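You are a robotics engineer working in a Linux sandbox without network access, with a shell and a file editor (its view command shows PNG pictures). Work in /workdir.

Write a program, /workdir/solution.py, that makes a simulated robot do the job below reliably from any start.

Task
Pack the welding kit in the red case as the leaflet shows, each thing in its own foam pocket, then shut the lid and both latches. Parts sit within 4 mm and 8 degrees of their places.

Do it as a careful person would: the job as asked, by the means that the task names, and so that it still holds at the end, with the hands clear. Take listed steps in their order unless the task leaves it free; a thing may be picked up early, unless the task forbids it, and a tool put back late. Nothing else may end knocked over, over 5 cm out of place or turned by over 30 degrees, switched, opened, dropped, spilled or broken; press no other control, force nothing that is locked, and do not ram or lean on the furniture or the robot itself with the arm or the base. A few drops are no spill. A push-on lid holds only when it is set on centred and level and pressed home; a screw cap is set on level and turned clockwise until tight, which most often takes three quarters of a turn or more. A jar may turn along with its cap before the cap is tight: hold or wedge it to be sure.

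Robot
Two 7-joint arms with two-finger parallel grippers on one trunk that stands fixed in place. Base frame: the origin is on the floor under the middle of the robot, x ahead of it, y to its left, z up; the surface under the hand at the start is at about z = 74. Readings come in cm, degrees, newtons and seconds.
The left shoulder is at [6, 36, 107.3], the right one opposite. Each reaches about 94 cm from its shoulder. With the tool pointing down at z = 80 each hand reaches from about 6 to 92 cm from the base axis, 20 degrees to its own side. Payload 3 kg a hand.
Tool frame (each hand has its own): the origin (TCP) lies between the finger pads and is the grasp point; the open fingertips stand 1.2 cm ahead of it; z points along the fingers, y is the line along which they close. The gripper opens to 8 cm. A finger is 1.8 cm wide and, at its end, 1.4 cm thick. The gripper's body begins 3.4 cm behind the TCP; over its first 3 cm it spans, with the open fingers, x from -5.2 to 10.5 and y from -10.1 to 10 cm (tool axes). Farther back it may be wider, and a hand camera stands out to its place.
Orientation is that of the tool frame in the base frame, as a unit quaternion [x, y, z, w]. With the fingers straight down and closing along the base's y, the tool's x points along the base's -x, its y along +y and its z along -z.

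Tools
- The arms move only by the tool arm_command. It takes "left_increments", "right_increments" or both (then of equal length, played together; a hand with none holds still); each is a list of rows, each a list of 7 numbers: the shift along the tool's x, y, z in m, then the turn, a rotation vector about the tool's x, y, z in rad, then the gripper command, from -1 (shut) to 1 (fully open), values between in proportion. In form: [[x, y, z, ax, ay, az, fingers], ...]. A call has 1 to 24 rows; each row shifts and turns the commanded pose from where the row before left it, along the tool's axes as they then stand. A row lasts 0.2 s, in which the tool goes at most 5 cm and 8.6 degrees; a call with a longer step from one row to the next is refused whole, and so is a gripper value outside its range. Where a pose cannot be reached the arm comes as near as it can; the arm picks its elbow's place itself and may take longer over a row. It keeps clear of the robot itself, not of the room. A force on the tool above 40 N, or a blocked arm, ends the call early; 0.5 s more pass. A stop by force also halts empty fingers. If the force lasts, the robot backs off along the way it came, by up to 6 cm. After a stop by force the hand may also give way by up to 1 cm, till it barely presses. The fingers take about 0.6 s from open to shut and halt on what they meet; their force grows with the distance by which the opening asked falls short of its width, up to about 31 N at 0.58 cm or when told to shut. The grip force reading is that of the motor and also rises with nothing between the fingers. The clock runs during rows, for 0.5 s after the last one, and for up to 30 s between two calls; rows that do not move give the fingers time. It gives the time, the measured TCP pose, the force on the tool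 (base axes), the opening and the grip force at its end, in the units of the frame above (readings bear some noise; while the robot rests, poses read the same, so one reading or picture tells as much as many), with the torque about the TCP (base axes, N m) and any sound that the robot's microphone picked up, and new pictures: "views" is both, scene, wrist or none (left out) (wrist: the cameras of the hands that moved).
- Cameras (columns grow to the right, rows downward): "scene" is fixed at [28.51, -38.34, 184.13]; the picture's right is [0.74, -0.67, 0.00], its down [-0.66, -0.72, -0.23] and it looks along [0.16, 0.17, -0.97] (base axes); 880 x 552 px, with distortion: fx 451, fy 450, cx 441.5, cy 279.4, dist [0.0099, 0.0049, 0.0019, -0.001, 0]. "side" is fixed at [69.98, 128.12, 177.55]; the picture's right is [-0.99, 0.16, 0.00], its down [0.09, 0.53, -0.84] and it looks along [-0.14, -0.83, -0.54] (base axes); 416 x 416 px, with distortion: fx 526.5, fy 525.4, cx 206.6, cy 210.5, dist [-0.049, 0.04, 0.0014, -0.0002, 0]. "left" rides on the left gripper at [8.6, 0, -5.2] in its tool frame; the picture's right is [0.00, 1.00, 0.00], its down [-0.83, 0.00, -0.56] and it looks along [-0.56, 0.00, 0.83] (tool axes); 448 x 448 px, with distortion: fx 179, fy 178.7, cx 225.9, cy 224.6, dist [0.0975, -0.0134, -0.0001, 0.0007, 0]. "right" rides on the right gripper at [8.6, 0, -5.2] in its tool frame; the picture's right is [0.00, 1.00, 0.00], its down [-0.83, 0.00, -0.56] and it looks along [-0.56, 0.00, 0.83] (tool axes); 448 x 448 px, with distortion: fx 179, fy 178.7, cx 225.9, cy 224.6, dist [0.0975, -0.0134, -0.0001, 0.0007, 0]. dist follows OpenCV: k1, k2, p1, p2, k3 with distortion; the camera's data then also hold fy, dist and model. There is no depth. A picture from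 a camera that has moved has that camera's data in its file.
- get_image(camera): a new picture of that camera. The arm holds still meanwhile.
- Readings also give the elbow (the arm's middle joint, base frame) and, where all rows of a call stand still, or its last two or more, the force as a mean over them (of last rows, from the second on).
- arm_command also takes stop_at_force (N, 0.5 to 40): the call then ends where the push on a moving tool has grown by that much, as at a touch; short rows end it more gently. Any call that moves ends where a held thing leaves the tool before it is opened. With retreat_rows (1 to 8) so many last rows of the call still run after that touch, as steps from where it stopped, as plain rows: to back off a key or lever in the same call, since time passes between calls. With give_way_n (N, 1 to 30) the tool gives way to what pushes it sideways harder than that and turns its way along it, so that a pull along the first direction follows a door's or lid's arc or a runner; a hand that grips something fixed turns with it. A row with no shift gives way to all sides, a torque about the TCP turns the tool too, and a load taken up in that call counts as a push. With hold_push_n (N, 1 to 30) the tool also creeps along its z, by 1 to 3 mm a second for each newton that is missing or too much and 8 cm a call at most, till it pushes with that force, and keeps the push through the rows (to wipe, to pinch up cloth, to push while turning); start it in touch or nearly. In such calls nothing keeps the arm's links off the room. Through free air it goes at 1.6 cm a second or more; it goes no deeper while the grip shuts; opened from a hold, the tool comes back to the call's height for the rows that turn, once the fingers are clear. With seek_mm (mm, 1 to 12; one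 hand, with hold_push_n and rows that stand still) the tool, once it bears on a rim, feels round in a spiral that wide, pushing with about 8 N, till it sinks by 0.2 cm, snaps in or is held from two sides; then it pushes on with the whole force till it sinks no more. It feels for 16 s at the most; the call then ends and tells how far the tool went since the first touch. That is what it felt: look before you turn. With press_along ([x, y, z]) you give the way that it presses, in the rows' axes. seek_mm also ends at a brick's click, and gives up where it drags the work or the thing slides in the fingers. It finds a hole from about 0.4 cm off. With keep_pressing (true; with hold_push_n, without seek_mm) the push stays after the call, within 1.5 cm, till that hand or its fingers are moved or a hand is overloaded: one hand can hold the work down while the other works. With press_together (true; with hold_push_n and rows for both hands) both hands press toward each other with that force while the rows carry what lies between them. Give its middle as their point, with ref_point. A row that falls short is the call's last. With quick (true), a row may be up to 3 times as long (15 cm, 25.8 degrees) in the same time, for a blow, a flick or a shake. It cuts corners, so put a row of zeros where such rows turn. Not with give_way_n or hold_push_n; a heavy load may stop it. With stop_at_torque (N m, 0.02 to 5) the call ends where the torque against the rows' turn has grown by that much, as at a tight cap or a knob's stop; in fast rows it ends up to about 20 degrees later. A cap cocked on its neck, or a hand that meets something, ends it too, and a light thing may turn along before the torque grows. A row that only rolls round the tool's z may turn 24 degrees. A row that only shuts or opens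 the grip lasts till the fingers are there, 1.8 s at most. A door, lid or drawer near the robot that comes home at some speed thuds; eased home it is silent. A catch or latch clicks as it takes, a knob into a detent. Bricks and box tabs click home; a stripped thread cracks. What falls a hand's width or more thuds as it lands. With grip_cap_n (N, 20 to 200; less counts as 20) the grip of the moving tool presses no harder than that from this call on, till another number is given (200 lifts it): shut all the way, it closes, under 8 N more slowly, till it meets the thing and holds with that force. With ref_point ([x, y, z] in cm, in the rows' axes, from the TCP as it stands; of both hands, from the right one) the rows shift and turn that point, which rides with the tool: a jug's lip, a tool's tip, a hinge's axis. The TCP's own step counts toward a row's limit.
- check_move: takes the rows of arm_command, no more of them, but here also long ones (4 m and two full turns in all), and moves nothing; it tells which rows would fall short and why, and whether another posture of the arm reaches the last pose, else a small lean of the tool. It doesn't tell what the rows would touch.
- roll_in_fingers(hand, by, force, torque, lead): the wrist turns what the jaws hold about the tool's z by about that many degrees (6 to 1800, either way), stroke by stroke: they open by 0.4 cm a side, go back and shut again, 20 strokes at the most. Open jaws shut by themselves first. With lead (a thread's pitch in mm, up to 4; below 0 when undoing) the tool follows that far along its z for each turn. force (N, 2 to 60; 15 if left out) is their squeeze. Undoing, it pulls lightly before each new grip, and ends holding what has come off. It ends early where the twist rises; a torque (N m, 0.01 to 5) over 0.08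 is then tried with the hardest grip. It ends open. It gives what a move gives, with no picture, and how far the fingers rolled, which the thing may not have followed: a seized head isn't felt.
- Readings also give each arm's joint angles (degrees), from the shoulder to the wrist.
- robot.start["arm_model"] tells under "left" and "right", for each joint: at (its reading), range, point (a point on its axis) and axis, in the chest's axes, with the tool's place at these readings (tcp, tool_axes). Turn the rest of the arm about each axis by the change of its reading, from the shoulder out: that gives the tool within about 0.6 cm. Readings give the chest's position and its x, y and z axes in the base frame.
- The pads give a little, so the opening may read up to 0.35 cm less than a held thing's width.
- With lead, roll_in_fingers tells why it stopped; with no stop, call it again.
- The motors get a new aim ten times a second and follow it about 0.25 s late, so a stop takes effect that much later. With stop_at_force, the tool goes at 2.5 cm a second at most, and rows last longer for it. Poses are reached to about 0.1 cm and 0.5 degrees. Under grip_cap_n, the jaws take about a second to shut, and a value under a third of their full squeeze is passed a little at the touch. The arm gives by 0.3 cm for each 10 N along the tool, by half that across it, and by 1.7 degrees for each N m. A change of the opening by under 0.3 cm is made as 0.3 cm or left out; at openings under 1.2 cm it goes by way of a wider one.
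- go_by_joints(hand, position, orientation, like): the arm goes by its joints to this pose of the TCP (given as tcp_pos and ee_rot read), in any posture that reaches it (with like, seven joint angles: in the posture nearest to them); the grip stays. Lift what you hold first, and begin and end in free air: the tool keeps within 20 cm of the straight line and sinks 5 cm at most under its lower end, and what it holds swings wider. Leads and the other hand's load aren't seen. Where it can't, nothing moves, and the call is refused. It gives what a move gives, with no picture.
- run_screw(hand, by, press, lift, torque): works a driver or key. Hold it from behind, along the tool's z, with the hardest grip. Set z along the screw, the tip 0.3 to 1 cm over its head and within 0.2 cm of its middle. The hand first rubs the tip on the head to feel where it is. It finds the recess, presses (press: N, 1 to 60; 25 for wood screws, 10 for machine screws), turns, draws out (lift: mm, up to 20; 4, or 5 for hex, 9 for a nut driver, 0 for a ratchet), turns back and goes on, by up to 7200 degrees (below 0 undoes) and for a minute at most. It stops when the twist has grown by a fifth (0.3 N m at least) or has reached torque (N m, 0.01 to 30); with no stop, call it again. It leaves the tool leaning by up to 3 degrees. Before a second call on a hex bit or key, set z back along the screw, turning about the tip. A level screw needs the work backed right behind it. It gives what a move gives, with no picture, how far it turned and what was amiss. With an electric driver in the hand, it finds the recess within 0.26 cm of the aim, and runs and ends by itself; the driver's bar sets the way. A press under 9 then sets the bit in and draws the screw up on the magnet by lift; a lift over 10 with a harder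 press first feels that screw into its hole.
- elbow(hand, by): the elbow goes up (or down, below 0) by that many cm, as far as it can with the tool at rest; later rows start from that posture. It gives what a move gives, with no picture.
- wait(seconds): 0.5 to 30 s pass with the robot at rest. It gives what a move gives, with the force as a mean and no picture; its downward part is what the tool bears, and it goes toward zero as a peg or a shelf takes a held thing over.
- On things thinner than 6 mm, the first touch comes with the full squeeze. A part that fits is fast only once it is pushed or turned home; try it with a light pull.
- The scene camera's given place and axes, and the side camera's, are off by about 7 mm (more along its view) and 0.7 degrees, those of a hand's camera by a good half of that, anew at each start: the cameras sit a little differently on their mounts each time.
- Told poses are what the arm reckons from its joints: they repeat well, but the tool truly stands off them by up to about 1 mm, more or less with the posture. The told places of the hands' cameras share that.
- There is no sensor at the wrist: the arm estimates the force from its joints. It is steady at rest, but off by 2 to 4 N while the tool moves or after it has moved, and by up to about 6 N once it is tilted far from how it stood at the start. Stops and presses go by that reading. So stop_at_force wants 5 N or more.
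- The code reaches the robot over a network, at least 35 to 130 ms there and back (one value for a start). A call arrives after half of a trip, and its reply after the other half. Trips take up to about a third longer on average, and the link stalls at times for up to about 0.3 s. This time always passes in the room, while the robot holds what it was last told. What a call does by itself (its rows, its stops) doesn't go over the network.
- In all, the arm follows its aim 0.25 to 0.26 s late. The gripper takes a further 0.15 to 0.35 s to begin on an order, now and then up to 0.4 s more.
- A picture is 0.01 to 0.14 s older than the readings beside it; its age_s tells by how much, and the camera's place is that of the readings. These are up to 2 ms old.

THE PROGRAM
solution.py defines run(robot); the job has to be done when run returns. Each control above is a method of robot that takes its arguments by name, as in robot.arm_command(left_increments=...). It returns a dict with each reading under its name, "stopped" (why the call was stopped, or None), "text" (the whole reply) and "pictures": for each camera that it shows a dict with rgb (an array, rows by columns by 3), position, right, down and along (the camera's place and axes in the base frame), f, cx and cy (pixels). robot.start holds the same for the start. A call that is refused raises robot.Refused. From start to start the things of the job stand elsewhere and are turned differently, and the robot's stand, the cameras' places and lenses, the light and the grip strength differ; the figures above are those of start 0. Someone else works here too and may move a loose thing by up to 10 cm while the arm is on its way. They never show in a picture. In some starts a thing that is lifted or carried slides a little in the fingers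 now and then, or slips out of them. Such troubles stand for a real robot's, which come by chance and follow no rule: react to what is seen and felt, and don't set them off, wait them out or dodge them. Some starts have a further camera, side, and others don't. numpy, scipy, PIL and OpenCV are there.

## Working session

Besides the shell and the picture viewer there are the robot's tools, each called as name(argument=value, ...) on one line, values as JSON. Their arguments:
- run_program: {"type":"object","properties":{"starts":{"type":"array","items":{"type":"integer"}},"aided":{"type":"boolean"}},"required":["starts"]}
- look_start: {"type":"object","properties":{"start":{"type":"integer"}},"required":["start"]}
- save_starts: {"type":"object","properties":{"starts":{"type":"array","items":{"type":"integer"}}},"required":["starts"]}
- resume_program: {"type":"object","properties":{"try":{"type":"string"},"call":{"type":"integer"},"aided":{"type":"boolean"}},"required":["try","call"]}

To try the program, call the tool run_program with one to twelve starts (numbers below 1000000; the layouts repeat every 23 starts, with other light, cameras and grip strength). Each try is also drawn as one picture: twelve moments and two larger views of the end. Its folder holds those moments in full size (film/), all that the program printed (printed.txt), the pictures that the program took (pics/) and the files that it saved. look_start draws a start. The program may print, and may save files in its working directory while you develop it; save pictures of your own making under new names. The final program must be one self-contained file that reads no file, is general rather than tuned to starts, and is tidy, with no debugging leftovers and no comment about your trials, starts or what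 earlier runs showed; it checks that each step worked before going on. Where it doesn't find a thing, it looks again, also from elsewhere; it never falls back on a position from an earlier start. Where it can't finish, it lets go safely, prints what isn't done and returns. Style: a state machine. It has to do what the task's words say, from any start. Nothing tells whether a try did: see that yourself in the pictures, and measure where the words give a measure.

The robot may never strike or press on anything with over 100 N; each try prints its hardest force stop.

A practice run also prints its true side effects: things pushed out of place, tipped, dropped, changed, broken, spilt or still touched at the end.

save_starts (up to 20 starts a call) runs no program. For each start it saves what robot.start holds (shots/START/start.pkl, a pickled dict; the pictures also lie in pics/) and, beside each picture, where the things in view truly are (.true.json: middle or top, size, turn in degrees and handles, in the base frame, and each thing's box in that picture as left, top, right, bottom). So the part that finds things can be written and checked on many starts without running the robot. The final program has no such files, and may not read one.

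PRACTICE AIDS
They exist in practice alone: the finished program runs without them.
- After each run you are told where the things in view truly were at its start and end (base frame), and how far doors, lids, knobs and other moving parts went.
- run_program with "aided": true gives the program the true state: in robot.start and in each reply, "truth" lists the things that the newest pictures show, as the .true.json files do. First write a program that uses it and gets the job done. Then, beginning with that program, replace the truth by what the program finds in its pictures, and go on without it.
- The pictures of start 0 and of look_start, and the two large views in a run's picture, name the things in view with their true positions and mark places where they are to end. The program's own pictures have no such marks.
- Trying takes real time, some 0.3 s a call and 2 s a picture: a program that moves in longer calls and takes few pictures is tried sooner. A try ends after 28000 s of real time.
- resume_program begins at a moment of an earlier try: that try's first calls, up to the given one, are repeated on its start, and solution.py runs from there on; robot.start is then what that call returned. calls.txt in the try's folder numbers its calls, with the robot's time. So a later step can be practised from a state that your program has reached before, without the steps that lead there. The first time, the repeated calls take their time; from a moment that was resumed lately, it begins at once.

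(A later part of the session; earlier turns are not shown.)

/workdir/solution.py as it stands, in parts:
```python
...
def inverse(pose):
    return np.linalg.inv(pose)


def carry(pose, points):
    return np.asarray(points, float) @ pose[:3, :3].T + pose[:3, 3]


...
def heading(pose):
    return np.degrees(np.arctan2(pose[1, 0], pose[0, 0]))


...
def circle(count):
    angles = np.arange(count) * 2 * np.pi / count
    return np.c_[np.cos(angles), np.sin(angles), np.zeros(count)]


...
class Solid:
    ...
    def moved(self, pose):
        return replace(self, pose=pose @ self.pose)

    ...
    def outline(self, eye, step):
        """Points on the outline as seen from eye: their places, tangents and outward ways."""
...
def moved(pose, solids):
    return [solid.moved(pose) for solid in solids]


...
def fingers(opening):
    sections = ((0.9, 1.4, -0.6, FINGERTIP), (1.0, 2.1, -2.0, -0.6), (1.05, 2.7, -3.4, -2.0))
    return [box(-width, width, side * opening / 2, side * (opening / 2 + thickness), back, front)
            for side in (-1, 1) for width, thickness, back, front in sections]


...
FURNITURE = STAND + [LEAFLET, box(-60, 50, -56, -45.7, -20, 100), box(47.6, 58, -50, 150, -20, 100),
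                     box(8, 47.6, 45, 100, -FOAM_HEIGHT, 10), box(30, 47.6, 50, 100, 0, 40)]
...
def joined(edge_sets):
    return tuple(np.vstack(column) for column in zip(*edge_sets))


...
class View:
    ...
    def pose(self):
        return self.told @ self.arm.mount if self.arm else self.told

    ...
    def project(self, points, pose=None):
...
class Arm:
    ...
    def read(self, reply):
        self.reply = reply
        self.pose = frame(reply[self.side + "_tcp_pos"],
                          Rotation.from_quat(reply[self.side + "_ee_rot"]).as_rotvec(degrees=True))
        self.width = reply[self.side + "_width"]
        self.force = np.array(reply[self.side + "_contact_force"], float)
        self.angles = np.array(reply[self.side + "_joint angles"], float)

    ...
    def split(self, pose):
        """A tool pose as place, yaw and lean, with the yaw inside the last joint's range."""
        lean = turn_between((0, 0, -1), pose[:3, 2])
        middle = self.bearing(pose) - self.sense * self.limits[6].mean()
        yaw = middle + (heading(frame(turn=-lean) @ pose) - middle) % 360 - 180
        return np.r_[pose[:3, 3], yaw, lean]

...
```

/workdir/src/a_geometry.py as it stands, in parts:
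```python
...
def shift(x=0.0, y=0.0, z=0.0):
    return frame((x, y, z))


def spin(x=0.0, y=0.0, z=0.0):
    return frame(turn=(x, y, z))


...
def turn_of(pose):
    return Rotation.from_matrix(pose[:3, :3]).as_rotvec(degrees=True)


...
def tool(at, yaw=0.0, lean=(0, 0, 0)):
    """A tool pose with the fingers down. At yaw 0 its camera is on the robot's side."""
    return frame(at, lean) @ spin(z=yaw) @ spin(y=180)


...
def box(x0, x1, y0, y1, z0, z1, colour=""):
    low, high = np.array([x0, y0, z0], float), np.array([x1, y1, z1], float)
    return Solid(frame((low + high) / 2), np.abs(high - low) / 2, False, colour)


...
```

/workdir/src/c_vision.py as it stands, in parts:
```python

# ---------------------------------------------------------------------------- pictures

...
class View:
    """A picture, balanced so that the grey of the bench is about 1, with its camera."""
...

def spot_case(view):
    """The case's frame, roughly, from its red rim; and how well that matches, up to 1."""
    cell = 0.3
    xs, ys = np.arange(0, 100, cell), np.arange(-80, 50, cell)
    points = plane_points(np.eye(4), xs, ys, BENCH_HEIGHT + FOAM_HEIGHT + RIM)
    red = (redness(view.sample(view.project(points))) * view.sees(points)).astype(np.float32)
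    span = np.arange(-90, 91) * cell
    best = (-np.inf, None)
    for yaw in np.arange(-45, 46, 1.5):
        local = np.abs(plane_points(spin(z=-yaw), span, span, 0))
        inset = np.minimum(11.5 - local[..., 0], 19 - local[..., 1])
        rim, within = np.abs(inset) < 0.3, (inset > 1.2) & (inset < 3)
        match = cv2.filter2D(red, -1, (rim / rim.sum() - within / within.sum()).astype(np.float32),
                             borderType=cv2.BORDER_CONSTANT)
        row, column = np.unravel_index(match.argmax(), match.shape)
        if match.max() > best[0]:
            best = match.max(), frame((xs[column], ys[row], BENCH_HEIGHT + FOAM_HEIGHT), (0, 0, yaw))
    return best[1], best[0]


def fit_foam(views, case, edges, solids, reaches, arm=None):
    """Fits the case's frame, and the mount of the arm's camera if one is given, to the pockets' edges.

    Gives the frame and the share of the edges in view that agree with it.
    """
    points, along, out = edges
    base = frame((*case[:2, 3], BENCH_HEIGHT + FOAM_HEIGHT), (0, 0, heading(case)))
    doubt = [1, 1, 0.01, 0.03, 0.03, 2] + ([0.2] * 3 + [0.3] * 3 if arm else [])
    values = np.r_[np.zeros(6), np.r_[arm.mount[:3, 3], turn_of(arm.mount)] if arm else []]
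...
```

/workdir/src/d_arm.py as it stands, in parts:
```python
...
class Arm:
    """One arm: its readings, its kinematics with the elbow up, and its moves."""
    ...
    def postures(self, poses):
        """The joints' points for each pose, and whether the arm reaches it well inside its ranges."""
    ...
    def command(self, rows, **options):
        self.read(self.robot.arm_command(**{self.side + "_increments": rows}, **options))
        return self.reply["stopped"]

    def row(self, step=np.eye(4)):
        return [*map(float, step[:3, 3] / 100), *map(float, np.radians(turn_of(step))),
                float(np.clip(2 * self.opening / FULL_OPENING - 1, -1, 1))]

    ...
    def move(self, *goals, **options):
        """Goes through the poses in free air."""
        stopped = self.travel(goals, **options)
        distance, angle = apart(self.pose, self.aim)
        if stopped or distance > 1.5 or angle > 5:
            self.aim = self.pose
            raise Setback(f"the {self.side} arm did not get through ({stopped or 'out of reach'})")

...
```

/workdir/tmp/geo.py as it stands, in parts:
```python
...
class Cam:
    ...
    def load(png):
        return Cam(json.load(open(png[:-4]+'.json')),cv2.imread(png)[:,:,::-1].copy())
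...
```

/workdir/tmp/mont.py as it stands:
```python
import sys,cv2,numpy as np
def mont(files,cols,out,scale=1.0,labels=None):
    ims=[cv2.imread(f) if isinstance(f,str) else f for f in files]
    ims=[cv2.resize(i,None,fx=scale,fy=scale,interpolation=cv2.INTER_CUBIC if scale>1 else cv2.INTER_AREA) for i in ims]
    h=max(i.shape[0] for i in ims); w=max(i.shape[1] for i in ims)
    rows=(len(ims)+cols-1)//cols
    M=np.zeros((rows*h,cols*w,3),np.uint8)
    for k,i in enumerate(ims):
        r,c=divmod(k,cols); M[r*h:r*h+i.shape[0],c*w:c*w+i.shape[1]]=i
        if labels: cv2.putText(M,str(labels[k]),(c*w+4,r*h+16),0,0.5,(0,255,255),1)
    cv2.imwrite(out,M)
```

run_program(starts=[12,20], aided=true)

```text
start 12: the program crashed; ended at 155 s after 71 calls; force stops 0; side effects: kc latch left is still touched; picture: runs/010_start12/film.png
truly, at the start (base frame, cm): finished welder with tied flex middle [47.9, -45.1, 76.9], turned 177.0 degrees; small cup die middle [46.1, 17.6, 75.5], turned -43.0 degrees; small nose die middle [46.6, 26.8, 75.7], turned -76.0 degrees; medium cup die middle [65.9, 2.7, 75.6], turned -102.0 degrees; medium nose die middle [29.5, 14.8, 75.8], turned -57.0 degrees; large cup die middle [28.2, -3.0, 75.7], turned -119.0 degrees; large nose die middle [29.5, 22.9, 75.9], turned -77.0 degrees; die bolt middle [39.8, 15.6, 75.6], turned -143.0 degrees; die bolt middle [51.1, 26.7, 75.6], turned -108.0 degrees; die bolt middle [29.2, 33.2, 75.6], turned 171.0 degrees; white trial coupler middle [68.3, 37.3, 75.7], turned -166.0 degrees; white trial coupler middle [54.0, 34.5, 75.7], turned 6.0 degrees; blue stand foot middle [54.6, 19.6, 75.1], turned 117.0 degrees; blue stand foot middle [63.2, 27.4, 75.1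], turned -97.0 degrees; yellow tape measure middle [28.9, -25.0, 75.3], turned -111.0 degrees; pipe marker middle [55.5, -32.8, 74.7], turned -103.0 degrees
truly, at the end (base frame, cm): finished welder with tied flex middle [47.9, -45.1, 76.9], turned 177.0 degrees; small cup die middle [46.1, 17.6, 75.5], turned -43.0 degrees; small nose die middle [46.6, 26.8, 75.7], turned -76.0 degrees; medium cup die middle [65.9, 2.7, 75.6], turned -102.0 degrees; medium nose die middle [29.5, 14.8, 75.8], turned -57.0 degrees; large cup die middle [28.2, -3.0, 75.7], turned -119.0 degrees; large nose die middle [29.5, 22.9, 75.9], turned -77.0 degrees; die bolt middle [39.8, 15.6, 75.6], turned -143.0 degrees; die bolt middle [51.1, 26.7, 75.6], turned -108.0 degrees; die bolt middle [29.2, 33.2, 75.6], turned 171.0 degrees; white trial coupler middle [68.3, 37.3, 75.7], turned -166.0 degrees; white trial coupler middle [54.0, 34.5, 75.7], turned 6.0 degrees; blue stand foot middle [54.6, 19.6, 75.1], turned 117.0 degrees; blue stand foot middle [63.2, 27.4, 75.1], turned -97.0 degrees; yellow tape measure middle [28.9, -25.0, 75.3], turned -111.0 degrees; pipe marker middle [55.5, -32.8, 74.7], turned -103.0 degrees
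.28]
look left [76. 29. 90. 60.  0. -0.  0.] [-18.   42.3  29.6  87.8 -23.5  56.2  78.2] [0.11 0.36]
look left [61. 24. 90. 90.  0. -0.  0.] [-20.6  18.9  32.9 125.  -15.7  40.  112.8] [0.15 0.23]
look left [47. 24. 90. 90.  0. -0.  0.] [-21.5  -3.9  38.5 151.9   5.   31.1 102.4] [0.14 0.23]
look left [38. 22. 90. 30.  0. -0.  0.] [ -3.4 -17.4  30.5 165.4  17.3  30.8  41.1] [0.11 0.17]
look left [37.  4. 90. 30.  0. -0.  0.] [ -1.5  -0.6  47.3 148.8   0.9  31.6  75.1] [0.12 0.2 ]
look right [ 38. -17.  90.   0.   0.  -0.   0.] [ 25.9 -11.2   5.2 161.7   2.5  29.4  28.8] [0.1  0.23]
look right [ 36. -35.  88.   0.   0.  15.   0.] [ 11.8 -12.4 -11.4 163.9  -3.1  43.1   3.4] [0.11 0.31]
look right [ 50. -42.  90.   0.   0.  -0.   0.] [ 8.000e+00 -1.000e-01 -1.610e+01  1.486e+02 -2.000e-01  3.130e+01
 -7.900e+00] [0.08 0.2 ]
look right [ 62. -42.  90.   0.   0.  -0.   0.] [ 10.8  17.  -17.1 125.    7.7  38.9 -11.6] [0.06 0.2 ]
look right [ 61. -42.  90. 180.  -0.   0.   0.] [ -15.9   16.1    9.5  125.6   -4.3   38.3 -183.3] [0.08 0.28]
None
flap 2.99
None [ 1.7  4.4 -2.2]
skip 22 -22 the right arm did not get through (stopped in row 17 (right hand): the arm was blocked (forearm on something outside); the commanded pose is now the measured one)
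skip 24 -8 the right arm did not get through (stopped in row 9 (right hand): the arm was blocked (forearm on something outside); the commanded pose is now the measured one)
skip 22 5 the right arm did not get through (stopped in row 4 (right hand): the arm was blocked (forearm on something outside); the commanded pose is now the measured one)
skip 24 20 no view
Traceback (most recent call last):
  File "solution.py", line 725, in run
    job.use(holder)
    ~~~~~~~^^^^^^^^
  File "solution.py", line 671, in use
    self.go(other, self.parking(other))
    ~~~~~~~^^^^^^^^^^^^^^^^^^^^^^^^^^^^
  File "solution.py", line 645, in go
    arm.move(*self.route(arm, goal))
    ~~~~~~~~^^^^^^^^^^^^^^^^^^^^^^^^
  File "solution.py", line 595, in move
    raise Setback(f"the {self.side} arm did not get through ({stopped or 'out of reach'})")
<run_path>.Setback: the right arm did not get through (stopped in row 2 (right hand): the arm was blocked (forearm on something outside); the commanded pose is now the measured one)

start 20: the program crashed; ended at 123 s after 63 calls; force stops 0; side effects: none; picture: runs/010_start20/film.png
truly, at the start (base frame, cm): finished welder with tied flex middle [37.6, -69.6, 76.9], turned 180.0 degrees; small cup die middle [39.1, -9.3, 75.5], turned 16.0 degrees; small nose die middle [39.8, 11.0, 75.7], turned 77.0 degrees; medium cup die middle [62.6, -18.2, 75.6], turned 80.0 degrees; medium nose die middle [33.3, -4.0, 75.8], turned -79.0 degrees; large cup die middle [43.0, -0.8, 75.7], turned 146.0 degrees; large nose die middle [21.5, 4.3, 75.9], turned 72.0 degrees; die bolt middle [27.2, -11.1, 75.6], turned -123.0 degrees; die bolt middle [24.3, -36.0, 75.6], turned -66.0 degrees; die bolt middle [28.2, -1.3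, 75.6], turned 139.0 degrees; white trial coupler middle [22.9, -15.1, 75.7], turned -114.0 degrees; white trial coupler middle [56.0, 0.7, 75.7], turned -25.0 degrees; blue stand foot middle [67.1, -3.5, 75.1], turned -113.0 degrees; blue stand foot middle [62.5, -27.5, 75.1], turned -148.0 degrees; yellow tape measure middle [23.5, -50.1, 75.3], turned 8.0 degrees; pipe marker middle [66.5, -46.4, 74.7], turned -20.0 degrees
truly, at the end (base frame, cm): finished welder with tied flex middle [37.6, -69.6, 76.9], turned 180.0 degrees; small cup die middle [39.1, -9.3, 75.5], turned 16.0 degrees; small nose die middle [39.8, 11.0, 75.7], turned 77.0 degrees; medium cup die middle [62.6, -18.2, 75.6], turned 80.0 degrees; medium nose die middle [33.3, -4.0, 75.8], turned -79.0 degrees; large cup die middle [43.0, -0.8, 75.7], turned 146.0 degrees; large nose die middle [21.5, 4.3, 75.9], turned 72.0 degrees; die bolt middle [27.2, -11.1, 75.6], turned -123.0 degrees; die bolt middle [24.3, -36.0, 75.6], turned -66.0 degrees; die bolt middle [28.2, -1.3, 75.6], turned 139.0 degrees; white trial coupler middle [22.9, -15.1, 75.7], turned -114.0 degrees; white trial coupler middle [56.0, 0.7, 75.7], turned -25.0 degrees; blue stand foot middle [67.1, -3.5, 75.1], turned -113.0 degrees; blue stand foot middle [62.5, -27.5, 75.1], turned -148.0 degrees; yellow tape measure middle [23.5, -50.1, 75.3], turned 8.0 degrees; pipe marker middle [66.5, -46.4, 74.7], turned -20.0 degrees
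0.  -0.] [57.6 58.8  4.7 56.8 -4.7 64.4 31.7] [0.09 0.44]
[ 41.517 -34.175  76.183] 0.07 0.98 [-0.047 -0.185 -0.619] [-0.02  0.04 -0.19] 0.4
look left [ 39. -27.  85.  60. -13.   7.   0.] [ 61.8  41.2  -1.4  93.8  21.8  39.  104.3] [0.13 0.4 ]
[ 41.516 -34.182  76.185] 0.05 0.98 [-0.059 -0.175 -0.616] [-0.01  0.05 -0.17] 0.6
look left [ 38. -27.  85. -60.  -0.  -0.  -0.] [ 53.1  44.5  12.5  86.7 -11.4  50.1   9.4] [0.05 0.11]
[ 41.516 -34.181  76.185] 0.04 0.98 [-0.059 -0.174 -0.615] [-0.01  0.05 -0.16] 0.7
look left [ 31.   4.  90. -60.  -0.  -0.  -0.] [ 37.4  -4.9  15.3 154.4   2.6  30.3  -9.7] [0.15 0.19]
look left [ 45.   2.  90. -60.  -0.  -0.  -0.] [ 31.2  10.9  10.  133.4  -3.2  35.8 -16.5] [0.13 0.15]
look left [ 59.  -2.  90. -60.  -0.  -0.  -0.] [ 31.2  29.8   5.3 103.2  -3.5  47.  -22. ] [0.14 0.15]
look left [71.  4. 90. 60.  0. -0.  0.] [27.5 41.8 -1.6 82.4  1.5 55.5 85.4] [0.18 0.26]
look left [ 55.  -3.  88.  90. -15.   0.   0.] [ 32.9  25.6   4.1 116.5  20.8  30.4 109.3] [0.15 0.2 ]
look left [45. -2. 90. 60.  0. -0.  0.] [ 42.2  14.    2.1 128.4  -0.5  37.5 104.6] [0.13 0.19]
look left [33. -3. 90. 30.  0. -0.  0.] [ 45.7   3.8   9.7 143.4  -1.4  32.6  86.4] [0.14 0.27]
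look left [ 32. -21.  90.  30.   0.  -0.   0.] [ 54.4  25.4  12.  111.2  -7.6  43.9 100.6] [0.15 0.34]
look right [ 36. -42.  88.   0.   0.  15.   0.] [-12.  -10.2   1.7 162.3  -3.4  42.4  -7.6] [0.07 0.32]
look right [ 33. -60.  90.   0.   0.  -0.   0.] [-25.6 -13.4 -18.4 163.2  -8.7  29.7 -36.1] [0.04 0.16]
look right [ 45. -67.  90.   0.   0.  -0.   0.] [-21.1   7.7 -17.4 138.1   3.9  34.5 -41.6] [0.11 0.16]
look right [ 57. -67.  90.   0.   0.  -0.   0.] [-18.4  21.5 -13.4 117.4   7.2  41.7 -36.4] [0.11 0.16]
look right [ 65. -66.  89.  30.   0.  -0.   0.] [-21.3  32.3  -6.5 100.7   4.6  47.2 -59.8] [0.09 0.19]
Traceback (most recent call last):
  File "solution.py", line 717, in run
    job.go(holder,flap(y,105,35))
    ~~~~~~^^^^^^^^^^^^^^^^^^^^^^^
  File "solution.py", line 645, in go
    arm.move(*self.route(arm, goal))
    ~~~~~~~~^^^^^^^^^^^^^^^^^^^^^^^^
  File "solution.py", line 595, in move
    raise Setback(f"the {self.side} arm did not get through ({stopped or 'out of reach'})")
<run_path>.Setback: the left arm did not get through (out of reach)
```

```bash
cd /workdir; head -48 runs/010_start12/printed.txt | cut -c1-170; head -32 runs/010_start20/printed.txt| cut -c1-170; ls runs/010_start12 runs/010_start12/film
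```

```text
spot [46.5  -9.2  76.18] 0.0 0.5614539
fit [46.42590624 -9.00068642 76.18419059] -0.1663742306811227 0.8864468864468864
look right [ 51. -13. 103.   0.   0.  -0.   0.] [  9.1  -5.   17.9 130.8   1.6  54.   25.9] [0.09 0.28]
[46.63  -8.967 76.18 ] -0.18 0.99 [-0.001 -0.074  0.093] [-0.25 -0.09 -0.06] 0.1
look right [47. -7. 93. 60.  0. -0.  0.] [ 13.6   5.4  21.5 135.7  -2.8  39.4 -22.8] [0.1  0.26]
[46.706 -9.071 76.18 ] -0.19 1.0 [-0.184 -0.025  0.155] [-0.25  0.02  0.02] 0.2
look right [ 47. -19.  91. -60.  -0.  -0.  -0.] [  9.1  -1.2  12.9 147.7   0.7  33.3  81.3] [0.06 0.23]
[46.675 -9.061 76.18 ] -0.12 1.0 [-0.124 -0.008  0.159] [-0.19 -0.01 -0.09] 0.3
look right [ 43. -13.  84. -30.  -0.  -0.  -0.] [ 13.6   9.   16.8 149.2  -6.9  22.1  66.5] [0.07 0.26]
[46.684 -9.067 76.18 ] -0.25 0.99 [-0.123  0.008  0.167] [-0.15 -0.08  0.03] 0.4
look right [ 50. -17.  87. -30.  -0.  -0.  -0.] [  8.6   9.8  14.3 141.3  -4.9  29.   56.9] [0.06 0.19]
[46.68  -9.062 76.18 ] -0.15 0.98 [-0.146 -0.017  0.156] [-0.21  0.   -0.02] 0.5
look right [ 43. -14.  85.  60.   0.  -0.   0.] [  2.8   7.5  26.4 150.1  -8.5  23.2 -23.2] [0.11 0.2 ]
[46.675 -9.063 76.18 ] -0.18 0.97 [-0.159 -0.024  0.158] [-0.21  0.01  0.02] 0.5
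look right [ 43. -12.  85. -60.  -0.  -0.  -0.] [ 18.7   7.8  13.  148.7  -4.4  23.7  95.5] [0.11 0.11]
[46.681 -9.067 76.18 ] -0.23 0.97 [-0.155 -0.027  0.161] [-0.22 -0.02  0.05] 0.6
look left [ 51.  -3. 103.   0.   0.  -0.   0.] [ 17.   11.5  25.2 111.4  -5.7  58.3  44.7] [0.07 0.  ]
[46.888 -8.641 76.178] -0.21 0.99 [-0.017  0.519 -0.776] [-0.33 -0.02 -0.01] 0.1
look left [47.  3. 93. 60.  0. -0.  0.] [ 19.5   8.6  18.6 131.3  -4.3  40.6 101.1] [0.08 0.11]
[46.497 -9.17  76.178] -0.23 0.99 [-0.569  0.187 -0.988] [-0.34 -0.    0.02] 0.2
look left [ 47.  -9.  91. -60.  -0.  -0.  -0.] [ 16.5  26.7  33.2 112.4 -19.7  46.7   0.6] [0.06 0.28]
[46.519 -9.145 76.178] -0.36 0.98 [-0.646  0.254 -0.959] [-0.28  0.07  0.21] 0.3
look left [ 43.  -3.  84. -30.  -0.  -0.  -0.] [ 18.9  22.7  26.  129.2 -18.6  31.6  28.9] [0.12 0.2 ]
[46.566 -9.126 76.178] 0.07 0.99 [-0.652  0.244 -0.95 ] [-0.3   0.3  -0.15] 0.4
look left [ 50.  -7.  87. -30.  -0.  -0.  -0.] [ 20.1  29.4  25.  112.8 -18.   41.6  25.7] [0.12 0.2 ]
[46.558 -9.131 76.178] 0.01 0.98 [-0.638  0.239 -0.95 ] [-0.3   0.25 -0.12] 0.4
look left [43. -4. 85. 60.  0. -0.  0.] [ 36.9  20.2   9.7 128.6  -5.9  31.6 110.9] [0.14 0.3 ]
[46.56  -9.122 76.178] 0.05 0.98 [-0.641  0.224 -0.949] [-0.33  0.28 -0.14] 0.5
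look left [ 43.  -2.  85. -60.  -0.  -0.  -0.] [ 13.6  22.   31.  130.  -21.1  32.8   0.6] [0.06 0.19]
[46.556 -9.129 76.178] 0.03 0.98 [-0.636  0.217 -0.947] [-0.33  0.25 -0.14] 0.7
look left [ 35.  30.  88. -60.  13.   7.   0.] [ -7.8 -16.2  25.5 167.2  -5.4  38.4 -39.3] [0.07 0.2 ]
look left [ 50.  27.  90. -60.  -0.  -0.  -0.] [ -9.3   1.1  21.1 146.6  -0.9  32.4 -47.7] [0.1  0.28]
look left [ 64.  23.  90. -60.  -0.  -0.  -0.] [ -5.2  22.2  18.6 117.  -10.5  42.4 -40.3] [0.09 0.28]
look left [76. 29. 90. 60.  0. -0.  0.] [-18.   42.3  29.6  87.8 -23.5  56.2  78.2] [0.11 0.36]
look left [61. 24. 90. 90.  0. -0.  0.] [-20.6  18.9  32.9 125.  -15.7  40.  112.8] [0.15 0.23]
look left [47. 24. 90. 90.  0. -0.  0.] [-21.5  -3.9  38.5 151.9   5.   31.1 102.4] [0.14 0.23]
look left [38. 22. 90. 30.  0. -0.  0.] [ -3.4 -17.4  30.5 165.4  17.3  30.8  41.1] [0.11 0.17]
look left [37.  4. 90. 30.  0. -0.  0.] [ -1.5  -0.6  47.3 148.8   0.9  31.6  75.1] [0.12 0.2 ]
look right [ 38. -17.  90.   0.   0.  -0.   0.] [ 25.9 -11.2   5.2 161.7   2.5  29.4  28.8] [0.1  0.23]
look right [ 36. -35.  88.   0.   0.  15.   0.] [ 11.8 -12.4 -11.4 163.9  -3.1  43.1   3.4] [0.11 0.31]
look right [ 50. -42.  90.   0.   0.  -0.   0.] [ 8.000e+00 -1.000e-01 -1.610e+01  1.486e+02 -2.000e-01  3.130e+01
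 -7.900e+00] [0.08 0.2 ]
look right [ 62. -42.  90.   0.   0.  -0.   0.] [ 10.8  17.  -17.1 125.    7.7  38.9 -11.6] [0.06 0.2 ]
look right [ 61. -42.  90. 180.  -0.   0.   0.] [ -15.9   16.1    9.5  125.6   -4.3   38.3 -183.3] [0.08 0.28]
None
flap 2.99
None [ 1.7  4.4 -2.2]
skip 22 -22 the right arm did not get through (stopped in row 17 (right hand): the arm was blocked (forearm on something outside); the commanded pose is now the measured 
spot [ 41.4  -34.7   76.18] 0.0 0.6652787
fit [ 41.45579244 -34.64856103  76.18321394] -0.10604043676659239 0.8672161172161172
look right [ 46. -39. 103.   0.   0.  -0.   0.] [ -5.9 -23.    2.1 149.3   1.   53.8  -4.6] [0.07 0.11]
[ 41.438 -34.456  76.18 ] -0.12 0.99 [-0.008  0.002 -0.002] [-0.05  0.01  0.01] 0.1
look right [ 42. -32.  93.  60.   0.  -0.   0.] [  8.1 -17.7  -2.4 161.9  -1.6  36.  -53. ] [0.06 0.28]
[ 41.635 -34.002  76.18 ] -0.08 0.98 [0.366 0.17  0.142] [-0.01  0.14  0.06] 0.3
look right [ 42. -44.  91. -60.  -0.  -0.  -0.] [-17.9 -12.7   5.6 160.8   2.2  31.8  45.8] [0.05 0.15]
[ 41.576 -33.999  76.18 ] 0.23 0.99 [0.431 0.145 0.133] [ 0.    0.21 -0.27] 0.3
look right [ 42. -40.  86. -30.  -0.  -0.  -0.] [-11.5  -5.4   6.  163.9   1.1  21.6  23.6] [0.03 0.23]
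[ 41.606 -34.021  76.18 ] -0.16 0.99 [0.436 0.129 0.148] [-0.01 -0.01  0.06] 0.4
look right [ 45. -42.  87. -30.  -0.  -0.  -0.] [-12.9  -1.8   4.6 157.2   0.   24.8  22. ] [0.07 0.23]
[ 41.581 -33.999  76.18 ] 0.16 0.98 [0.387 0.113 0.15 ] [-0.03  0.25 -0.16] 0.5
look right [ 39. -38.  87.  90.  15.  -0.   0.] [   4.2  -12.4  -10.9  167.1   26.2   29.4 -119.8] [0.07 0.18]
[ 41.589 -34.024  76.157] -0.08 0.97 [0.372 0.11  0.171] [-0.    0.14  0.05] 0.6
look right [ 40. -41.  87. -60.  -0.  -0.  -0.] [-26.4  -9.9  21.1 166.1   9.   23.6  46. ] [0.09 0.15]
[ 41.587 -34.024  76.156] -0.07 0.97 [0.374 0.108 0.174] [-0.    0.14  0.04] 0.5
look left [ 44. -28. 101.   0.   0.  15.   0.] [54.3 50.2  3.1 50.7  9.9 87.6 55.3] [0.09 0.18]
[ 41.853 -34.195  76.179] -0.12 0.99 [ 0.007  0.162 -0.49 ] [-0.01 -0.11 -0.04] 0.1
look left [ 42. -23.  91.  60. -13.   7.   0.] [ 60.5  32.8  -4.   98.5  22.3  43.8 101.6] [0.08 0.32]
[ 41.49  -34.177  76.179] -0.12 1.0 [-0.012 -0.172 -0.62 ] [ 0.   -0.05 -0.02] 0.2
look left [ 42. -34.  91. -60.  -0.  -0.  -0.] [58.  59.1  9.6 50.7 -8.9 70.5  5.9] [0.05 0.23]
[ 41.518 -34.177  76.181] 0.06 0.99 [-0.044 -0.191 -0.631] [-0.05  0.04 -0.19] 0.3
look left [ 38. -28.  84. -30.  -0.  -0.  -0.] [59.2 45.5  5.1 85.2 -5.1 49.3 35.8] [0.07 0.44]
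[ 41.518 -34.174  76.183] 0.07 0.99 [-0.049 -0.173 -0.619] [-0.    0.05 -0.2 ] 0.4
look left [ 45. -32.  87. -30.  -0.  -0.  -0.] [57.6 58.8  4.7 56.8 -4.7 64.4 31.7] [0.09 0.44]
[ 41.517 -34.175  76.183] 0.07 0.98 [-0.047 -0.185 -0.619] [-0.02  0.04 -0.19] 0.4
look left [ 39. -27.  85.  60. -13.   7.   0.] [ 61.8  41.2  -1.4  93.8  21.8  39.  104.3] [0.13 0.4 ]
[ 41.516 -34.182  76.185] 0.05 0.98 [-0.059 -0.175 -0.616] [-0.01  0.05 -0.17] 0.6
look left [ 38. -27.  85. -60.  -0.  -0.  -0.] [ 53.1  44.5  12.5  86.7 -11.4  50.1   9.4] [0.05 0.11]
[ 41.516 -34.181  76.185] 0.04 0.98 [-0.059 -0.174 -0.615] [-0.01  0.05 -0.16] 0.7
look left [ 31.   4.  90. -60.  -0.  -0.  -0.] [ 37.4  -4.9  15.3 154.4   2.6  30.3  -9.7] [0.15 0.19]
look left [ 45.   2.  90. -60.  -0.  -0.  -0.] [ 31.2  10.9  10.  133.4  -3.2  35.8 -16.5] [0.13 0.15]
runs/010_start12:
calls.txt
film
film.png
log.pkl
pics
printed.txt
solution.py

runs/010_start12/film:
00_0s.png
01_11s.png
02_23s.png
03_43s.png
04_55s.png
05_65s.png
06_80s.png
07_91s.png
08_103s.png
09_123s.png
10_145s.png
11_155s.png
```

View /workdir/runs/010_start12/film.png

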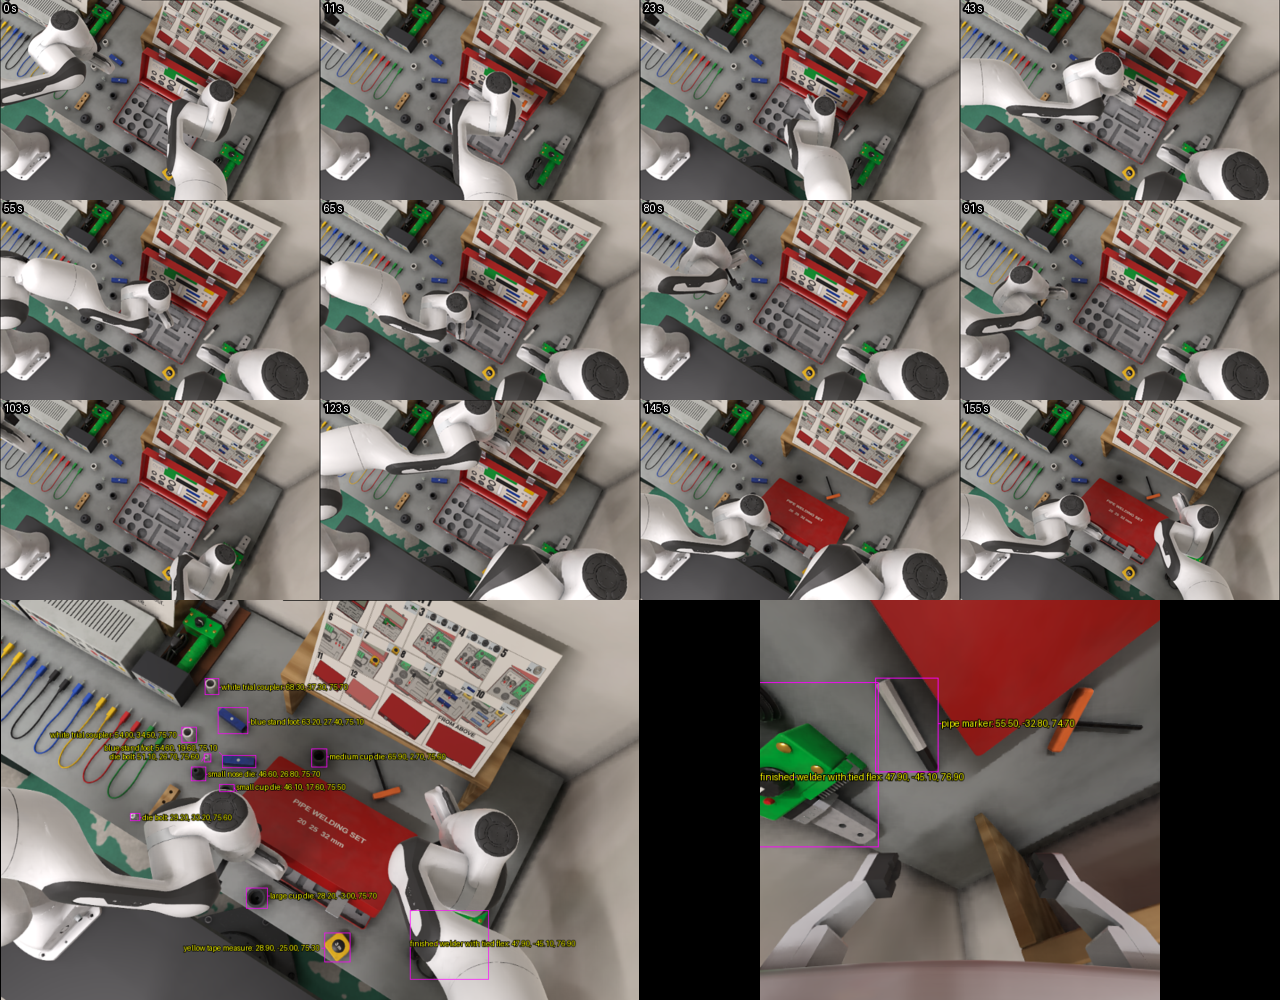

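```bash
cd /workdir; cat > tmp/layouts.py <<'E'
import pickle,numpy as np,json,glob,sys
sys.path.insert(0,'/workdir')
import solution as S
src=open('/workdir/src/c_vision.py').read()
exec(src[src.index('def spot_case'):src.index('def fit_foam')].replace('np.arange(0, 100, cell)','np.arange(20, 74, cell)').replace('(-45, 46, 1.5)','(-3,4,1.5)'),S.__dict__)
L={}
for k in range(23):
    st=pickle.load(open(f'shots/{k}/start.pkl','rb'))
    res=[]
    for cam in st['pictures']:
        v=S.View(st['pictures'][cam]); c,s=S.spot_case(v)
        c,f=S.fit_foam([v],c,S.joined(S.POCKET_EDGES),[],(5,4,3,2,1.5))
        res.append((f+s*.5+(.3 if cam in('left','right') and f>.6 else 0),cam,c,f))
    _,cam,c,f=max(res,key=lambda r:r[0])
    th={}
    for fn in glob.glob(f'shots/{k}/pics/*.true.json'):
        for t in json.load(open(fn))['things']: th[(t['name'],tuple(t['centre']))]=t
    L[k]=dict(case=c,things=list(th.values()))
    out=[]
    for t in th.values():
        p=S.carry(S.inverse(c),t['centre'])
        if (p[0]>12 and abs(p[1])<31) or 'weld' in t['name']: out.append(f"{t['name'].split()[-1][:4] if 'die'!=t['name'].split()[-1] else t['name'].split()[0][0]+t['name'].split()[1][:3]}({p[0]:.0f},{p[1]:.0f},{t['yaw']:.0f})")
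    print(k,cam[0],round(f,2),c[:2,3].round(1),round(S.heading(c),1),len(th),' '.join(out))
pickle.dump(L,open('tmp/layouts.pkl','wb'))
E
python tmp/layouts.py
```

```text
0 r 0.96 [ 46.6 -19.4] -0.0 16 flex(-2,-36,179) mcup(21,27,143) foot(16,16,-110)
1 l 0.97 [ 56.5 -19.2] -0.4 16 flex(-5,-35,-179) mcup(24,11,89) foot(26,-9,106)
2 l 0.89 [ 56.5 -19. ] -0.5 16 flex(-1,-37,179) lcup(15,24,-94) key(22,-22,104)
3 l 0.96 [56.3 -9.4] -0.1 16 flex(-4,-34,179) mcup(18,21,4) coup(24,27,-172) foot(28,6,-74) meas(28,-13,-50)
4 r 0.81 [55.8 -9.4] 0.1 16 flex(-3,-35,-179) foot(12,30,-94) foot(23,28,-87) mark(31,-4,42)
5 l 0.96 [47.1 -9.2] 0.0 16 flex(-4,-34,-180) foot(19,18,-6) mark(26,-9,-145)
6 l 0.96 [56.5 -9.1] 0.1 16 flex(-4,-34,-177) foot(19,14,175)
7 r 0.62 [46.4 -9.5] 0.5 16 flex(7,-34,169) lcup(19,13,9) foot(14,28,163) mark(35,-9,-16)
8 l 0.89 [ 56.3 -19. ] -0.4 16 flex(-4,-36,-178) mcup(17,22,148) foot(23,30,-143)
9 r 0.81 [ 41.2 -14.4] -0.2 16 flex(25,-36,-5) snos(14,30,11) foot(24,23,122)
10 l 0.95 [56.1 -9.4] -0.1 16 flex(-3,-30,-161) mnos(18,19,26) bolt(14,30,36) foot(26,16,-28) mark(29,-16,-125)
11 r 0.96 [ 56.9 -19.4] -0.2 16 flex(-1,-35,178) lcup(12,27,-28) foot(23,12,22)
12 r 0.97 [46.5 -8.9] -0.2 16 flex(2,-36,177) mcup(19,12,-102)
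13 s 0.77 [ 47.1 -28.5] 0.3 16 flex(2,-37,-177) scup(29,18,-20) lnos(29,29,70) coup(20,22,158) foot(27,0,59) mark(25,-15,-161)
14 s 0.9 [ 47.  -10.2] 0.1 16 flex(-4,-33,180) foot(28,18,130)
15 r 0.84 [55.9 -9.6] -0.2 16 flex(0,-28,175) mnos(18,30,-83) foot(29,15,-80)
16 r 0.88 [ 51.1 -13.7] 0.1 16 flex(-2,-35,172) foot(28,15,131) mark(22,-16,-57)
17 l 0.96 [47.2 -9.1] -0.0 16 flex(-4,-36,178) foot(24,-1,106) foot(22,10,-13) key(29,-29,168)
18 r 0.99 [ 51.2 -23.6] -0.1 16 flex(-3,-37,2) lnos(15,24,39) bolt(21,21,77)
19 l 0.87 [ 51.2 -14.6] 0.1 16 flex(-0,-35,176) bolt(13,29,-82) bolt(25,25,38) coup(17,22,-154) foot(24,10,0) mark(24,-11,6)
20 r 0.96 [ 41.4 -34.6] -0.1 16 flex(-4,-35,180) mcup(21,16,80) foot(21,7,-148) mark(25,-12,-20)
21 r 0.84 [56.2 -8.8] -0.3 16 flex(0,-36,-178) mcup(24,24,174) lcup(13,26,70) foot(25,30,154)
22 l 0.95 [ 57.  -18.9] -0.1 16 flex(-4,-36,180) lcup(22,22,-156) bolt(15,25,96) foot(18,11,-24) mark(25,-8,-123)
```

```bash
cd /workdir; cat > tmp/show.py <<'E'
import sys,pickle,numpy as np,cv2,itertools
sys.path.insert(0,'/workdir'); sys.path.insert(0,'/workdir/tmp')
import solution as S
from mont import mont
def canvas(v,crop=None,sc=2,gain=125):
    H,W=v.image.shape[:2]; x0,y0,x1,y1=[int(round(t)) for t in (crop or (0,0,W,H))]
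    im=np.clip(v.image*gain,0,255).astype(np.uint8)[:,:,::-1]
    im=cv2.copyMakeBorder(im,300,300,300,300,0)[y0+300:y1+300,x0+300:x1+300]
    return cv2.resize(im,None,fx=sc,fy=sc,interpolation=cv2.INTER_CUBIC),(x0,y0,sc)
def dots(cv,uv,col=(0,255,255),r=1):
    im,(x0,y0,sc)=cv
    for p in (np.reshape(uv,(-1,2))-(x0,y0)+.5)*sc-.5:
        cv2.circle(im,(int(p[0]*16),int(p[1]*16)),int(r*16),col,-1,cv2.LINE_AA,4)
def outl(cv,v,solids,step=.5,col=(0,255,255),r=.8):
    for s in solids:
        p=s.outline(v.eye,step)[0]
        if len(p):
            ok=(p-v.eye)@v.pose[:3,2]>1; dots(cv,v.project(p[ok]),col,r)
class FakeArm:
    def __init__(s,side,mount): s.side=side; s.mount=mount
def load(run):
    d=pickle.load(open(f'/workdir/runs/{run}/log.pkl','rb')); arms={k:FakeArm(k,m) for k,m in d['mounts'].items()}
    vs=[]
    for e in d['log']:
        v=S.View(e['pic'],arms[e['side']],S.moved(e['tool'],S.PALM+S.fingers(e['width']))); v.e=e; vs.append(v)
    return d,vs
E
python - <<'E'
import sys; sys.path.insert(0,'tmp')
from show import *
L=pickle.load(open('tmp/layouts.pkl','rb')); ims=[]
for k in (7,9,4,13,20,3):
    st=pickle.load(open(f'shots/{k}/start.pkl','rb')); v=S.View(st['pictures']['scene']); c=L[k]['case']
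    m=v.project(S.carry(c,[[12,5,0.]]))[0]
    cv=canvas(v,(m[0]-300,m[1]-215,m[0]+300,m[1]+215),1); outl(cv,v,S.moved(c,S.STAND+[S.LEAFLET]+S.FURNITURE[-2:]+[S.BENCH,S.FOAM]),1.5)
    for t in L[k]['things']: dots(cv,v.project(np.array([t['centre']])),(255,0,255),2)
    ims.append(cv[0])
mont(ims,3,'tmp/m.png',1,(7,9,4,13,20,3))
E
```

```text
(no output)
```

View /workdir/tmp/m.png

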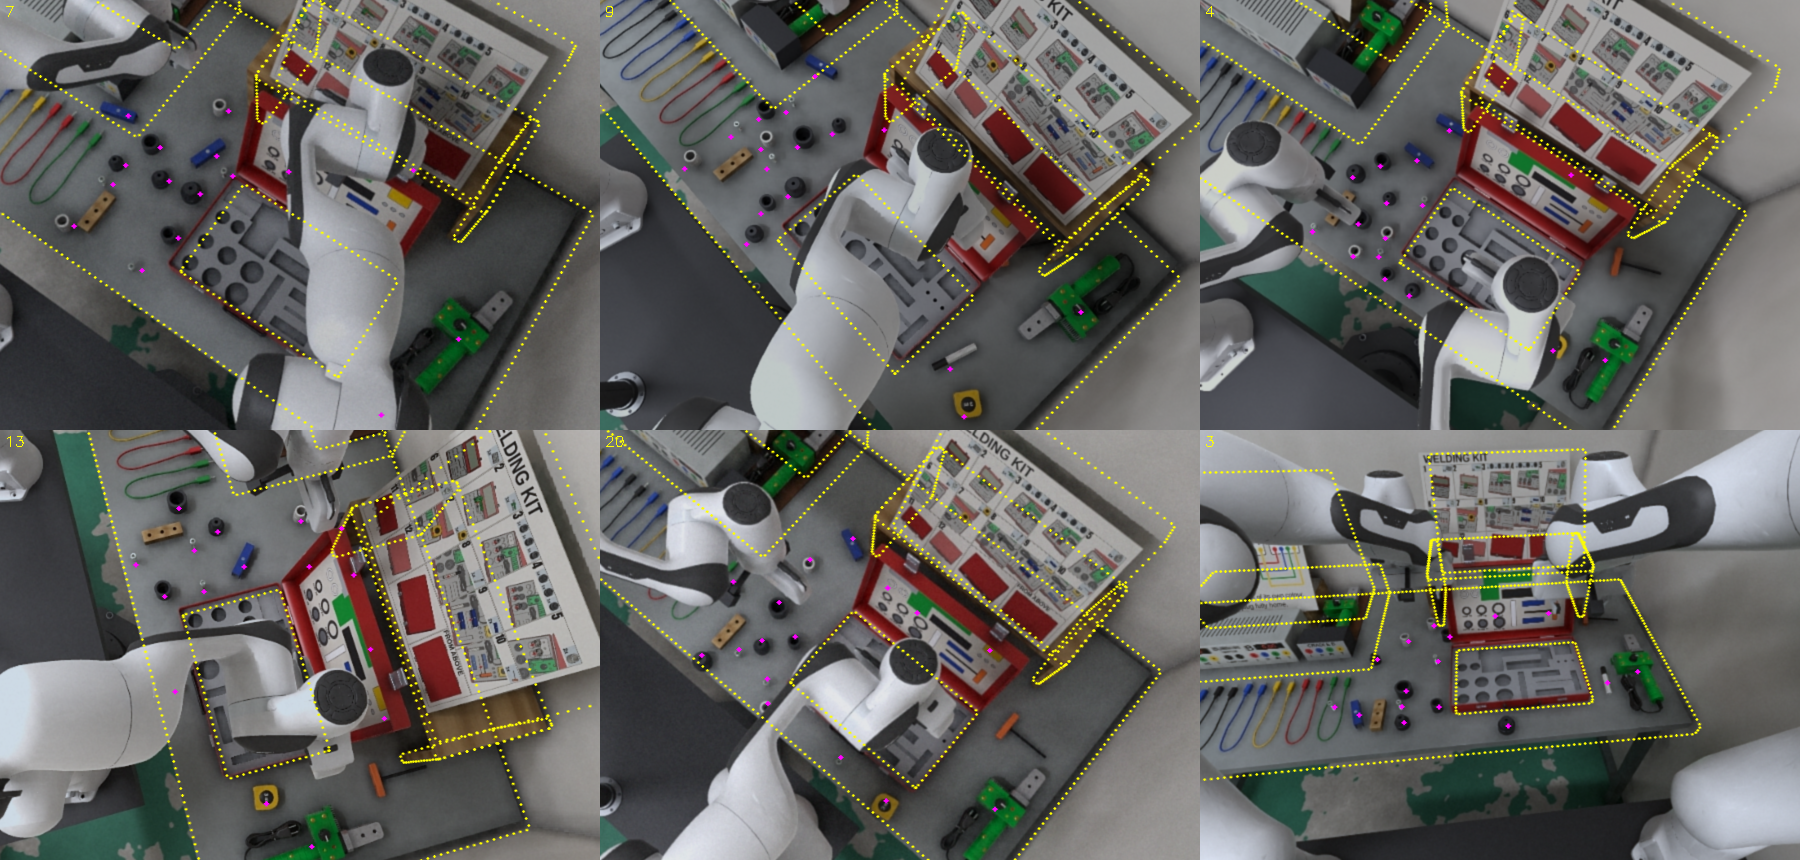

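```bash
cd /workdir; python - <<'E'
import sys; sys.path.insert(0,'tmp')
from show import *
d,vs=load('010_start20'); c=d['case']; ims=[]
print([(i,v.e['side'][0],None if v.e['target'] is None else S.carry(S.inverse(c),v.e['target']).round()[:2].tolist()) for i,v in enumerate(vs)][15:])
for i in (16,17,18):
    v=vs[i]; cv=canvas(v,(0,0,448,330),1.4)
    outl(cv,v,S.moved(c,[S.box(15,21,50,62,-2.18,4.5),S.box(21,47,50,62,-2.18,3),S.box(15,35,64,90,-2.18,8)]+S.STAND),.7); ims.append(cv[0])
L=pickle.load(open('tmp/layouts.pkl','rb'))
for k in (3,1,8):
    st=pickle.load(open(f'shots/{k}/start.pkl','rb')); v=S.View(st['pictures']['scene']); c=L[k]['case']
    m=v.project(S.carry(c,[[25,55,5.]]))[0]
    cv=canvas(v,(m[0]-150,m[1]-110,m[0]+150,m[1]+110),2.09); outl(cv,v,S.moved(c,[S.box(15,21,50,62,-2.18,4.5),S.box(21,47,50,62,-2.18,3),S.box(15,35,64,90,-2.18,8)]+S.STAND),.7)
    ims.append(cv[0])
mont(ims,3,'tmp/m.png',1)
E
cat > dev/j2.py <<'E'

def run(robot):
    np.set_printoptions(suppress=True,precision=2)
    R,L=Arm(robot,'right'),Arm(robot,'left')
    def st(a,t=''):
        piv,ok=a.postures([a.pose]); e=np.array(a.reply[a.side+'_elbow'])
        d=inverse(a.aim)@a.pose
        print(t,a.reply['time'],a.angles,'elbow off',(e-piv[0,3]),'err',d[:3,3],turn_of(d))
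    L.move(shift(z=15)@L.aim); L.move(tool((38,36,127)))
    R.move(shift(z=15)@R.aim); R.move(tool((50,-25,112))); st(R,'a')
    for yaw in (60,120,180):
        R.move(tool((50,-25,112),yaw)); st(R,yaw)
    R.read(robot.elbow(hand='right',by=30)); st(R,'elbow'); print(R.reply['text'][:300])
    R.move(tool((55,-5,112),-60)); st(R,'b')
    R.read(robot.elbow(hand='right',by=30)); st(R,'elbow')
    R.move(tool((45,-25,100),90)); st(R,'c')
    def gj(a,pose,like):
        a.read(robot.go_by_joints(hand=a.side,position=list(map(float,pose[:3,3])),orientation=list(map(float,Rotation.from_matrix(pose[:3,:3]).as_quat())),like=like)); a.aim=pose; st(a,'gj'); print(a.reply['text'][:200])
    gj(R,tool((45,-25,100),90),[15.8,-15,0,145,0,50,-75])
    gj(R,tool((45,-10,95),-60),[33.7,-5,0,145,0,40,93])
    R.command([R.row()]*2); st(R,'still')
    for k in range(3):
        R.move(shift(z=-2)@R.aim); st(R,'down')
    for k in range(6):
        R.move(shift(x=0.02)@R.aim); st(R,'x.02')
    for k in range(4):
        R.move(R.aim@spin(z=0.15)); st(R,'yaw')
    goal=tool((44,-14,90),20); R.move(goal); st(R,'g')
    for k in range(4):
        R.move(goal@inverse(R.pose)@R.aim); d=inverse(goal)@R.pose; print('trim',d[:3,3],turn_of(d))
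    print(robot.check_move(right_increments=[[-0.5,0,-0.2,0,0,0,1]]))
E
cat src/a_geometry.py src/b_models.py src/c_vision.py src/d_arm.py dev/j2.py > solution.py
```

```text
[(15, 'l', [-14.0, 44.0]), (16, 'l', [0.0, 42.0]), (17, 'l', [14.0, 38.0]), (18, 'l', [26.0, 32.0]), (19, 'l', [14.0, 26.0]), (20, 'l', [0.0, 26.0]), (21, 'l', [-15.0, 28.0]), (22, 'l', [-16.0, 10.0]), (23, 'r', [-16.0, -8.0]), (24, 'r', [-16.0, -26.0]), (25, 'r', [-4.0, -33.0]), (26, 'r', [8.0, -33.0]), (27, 'r', [22.0, -33.0])]
```

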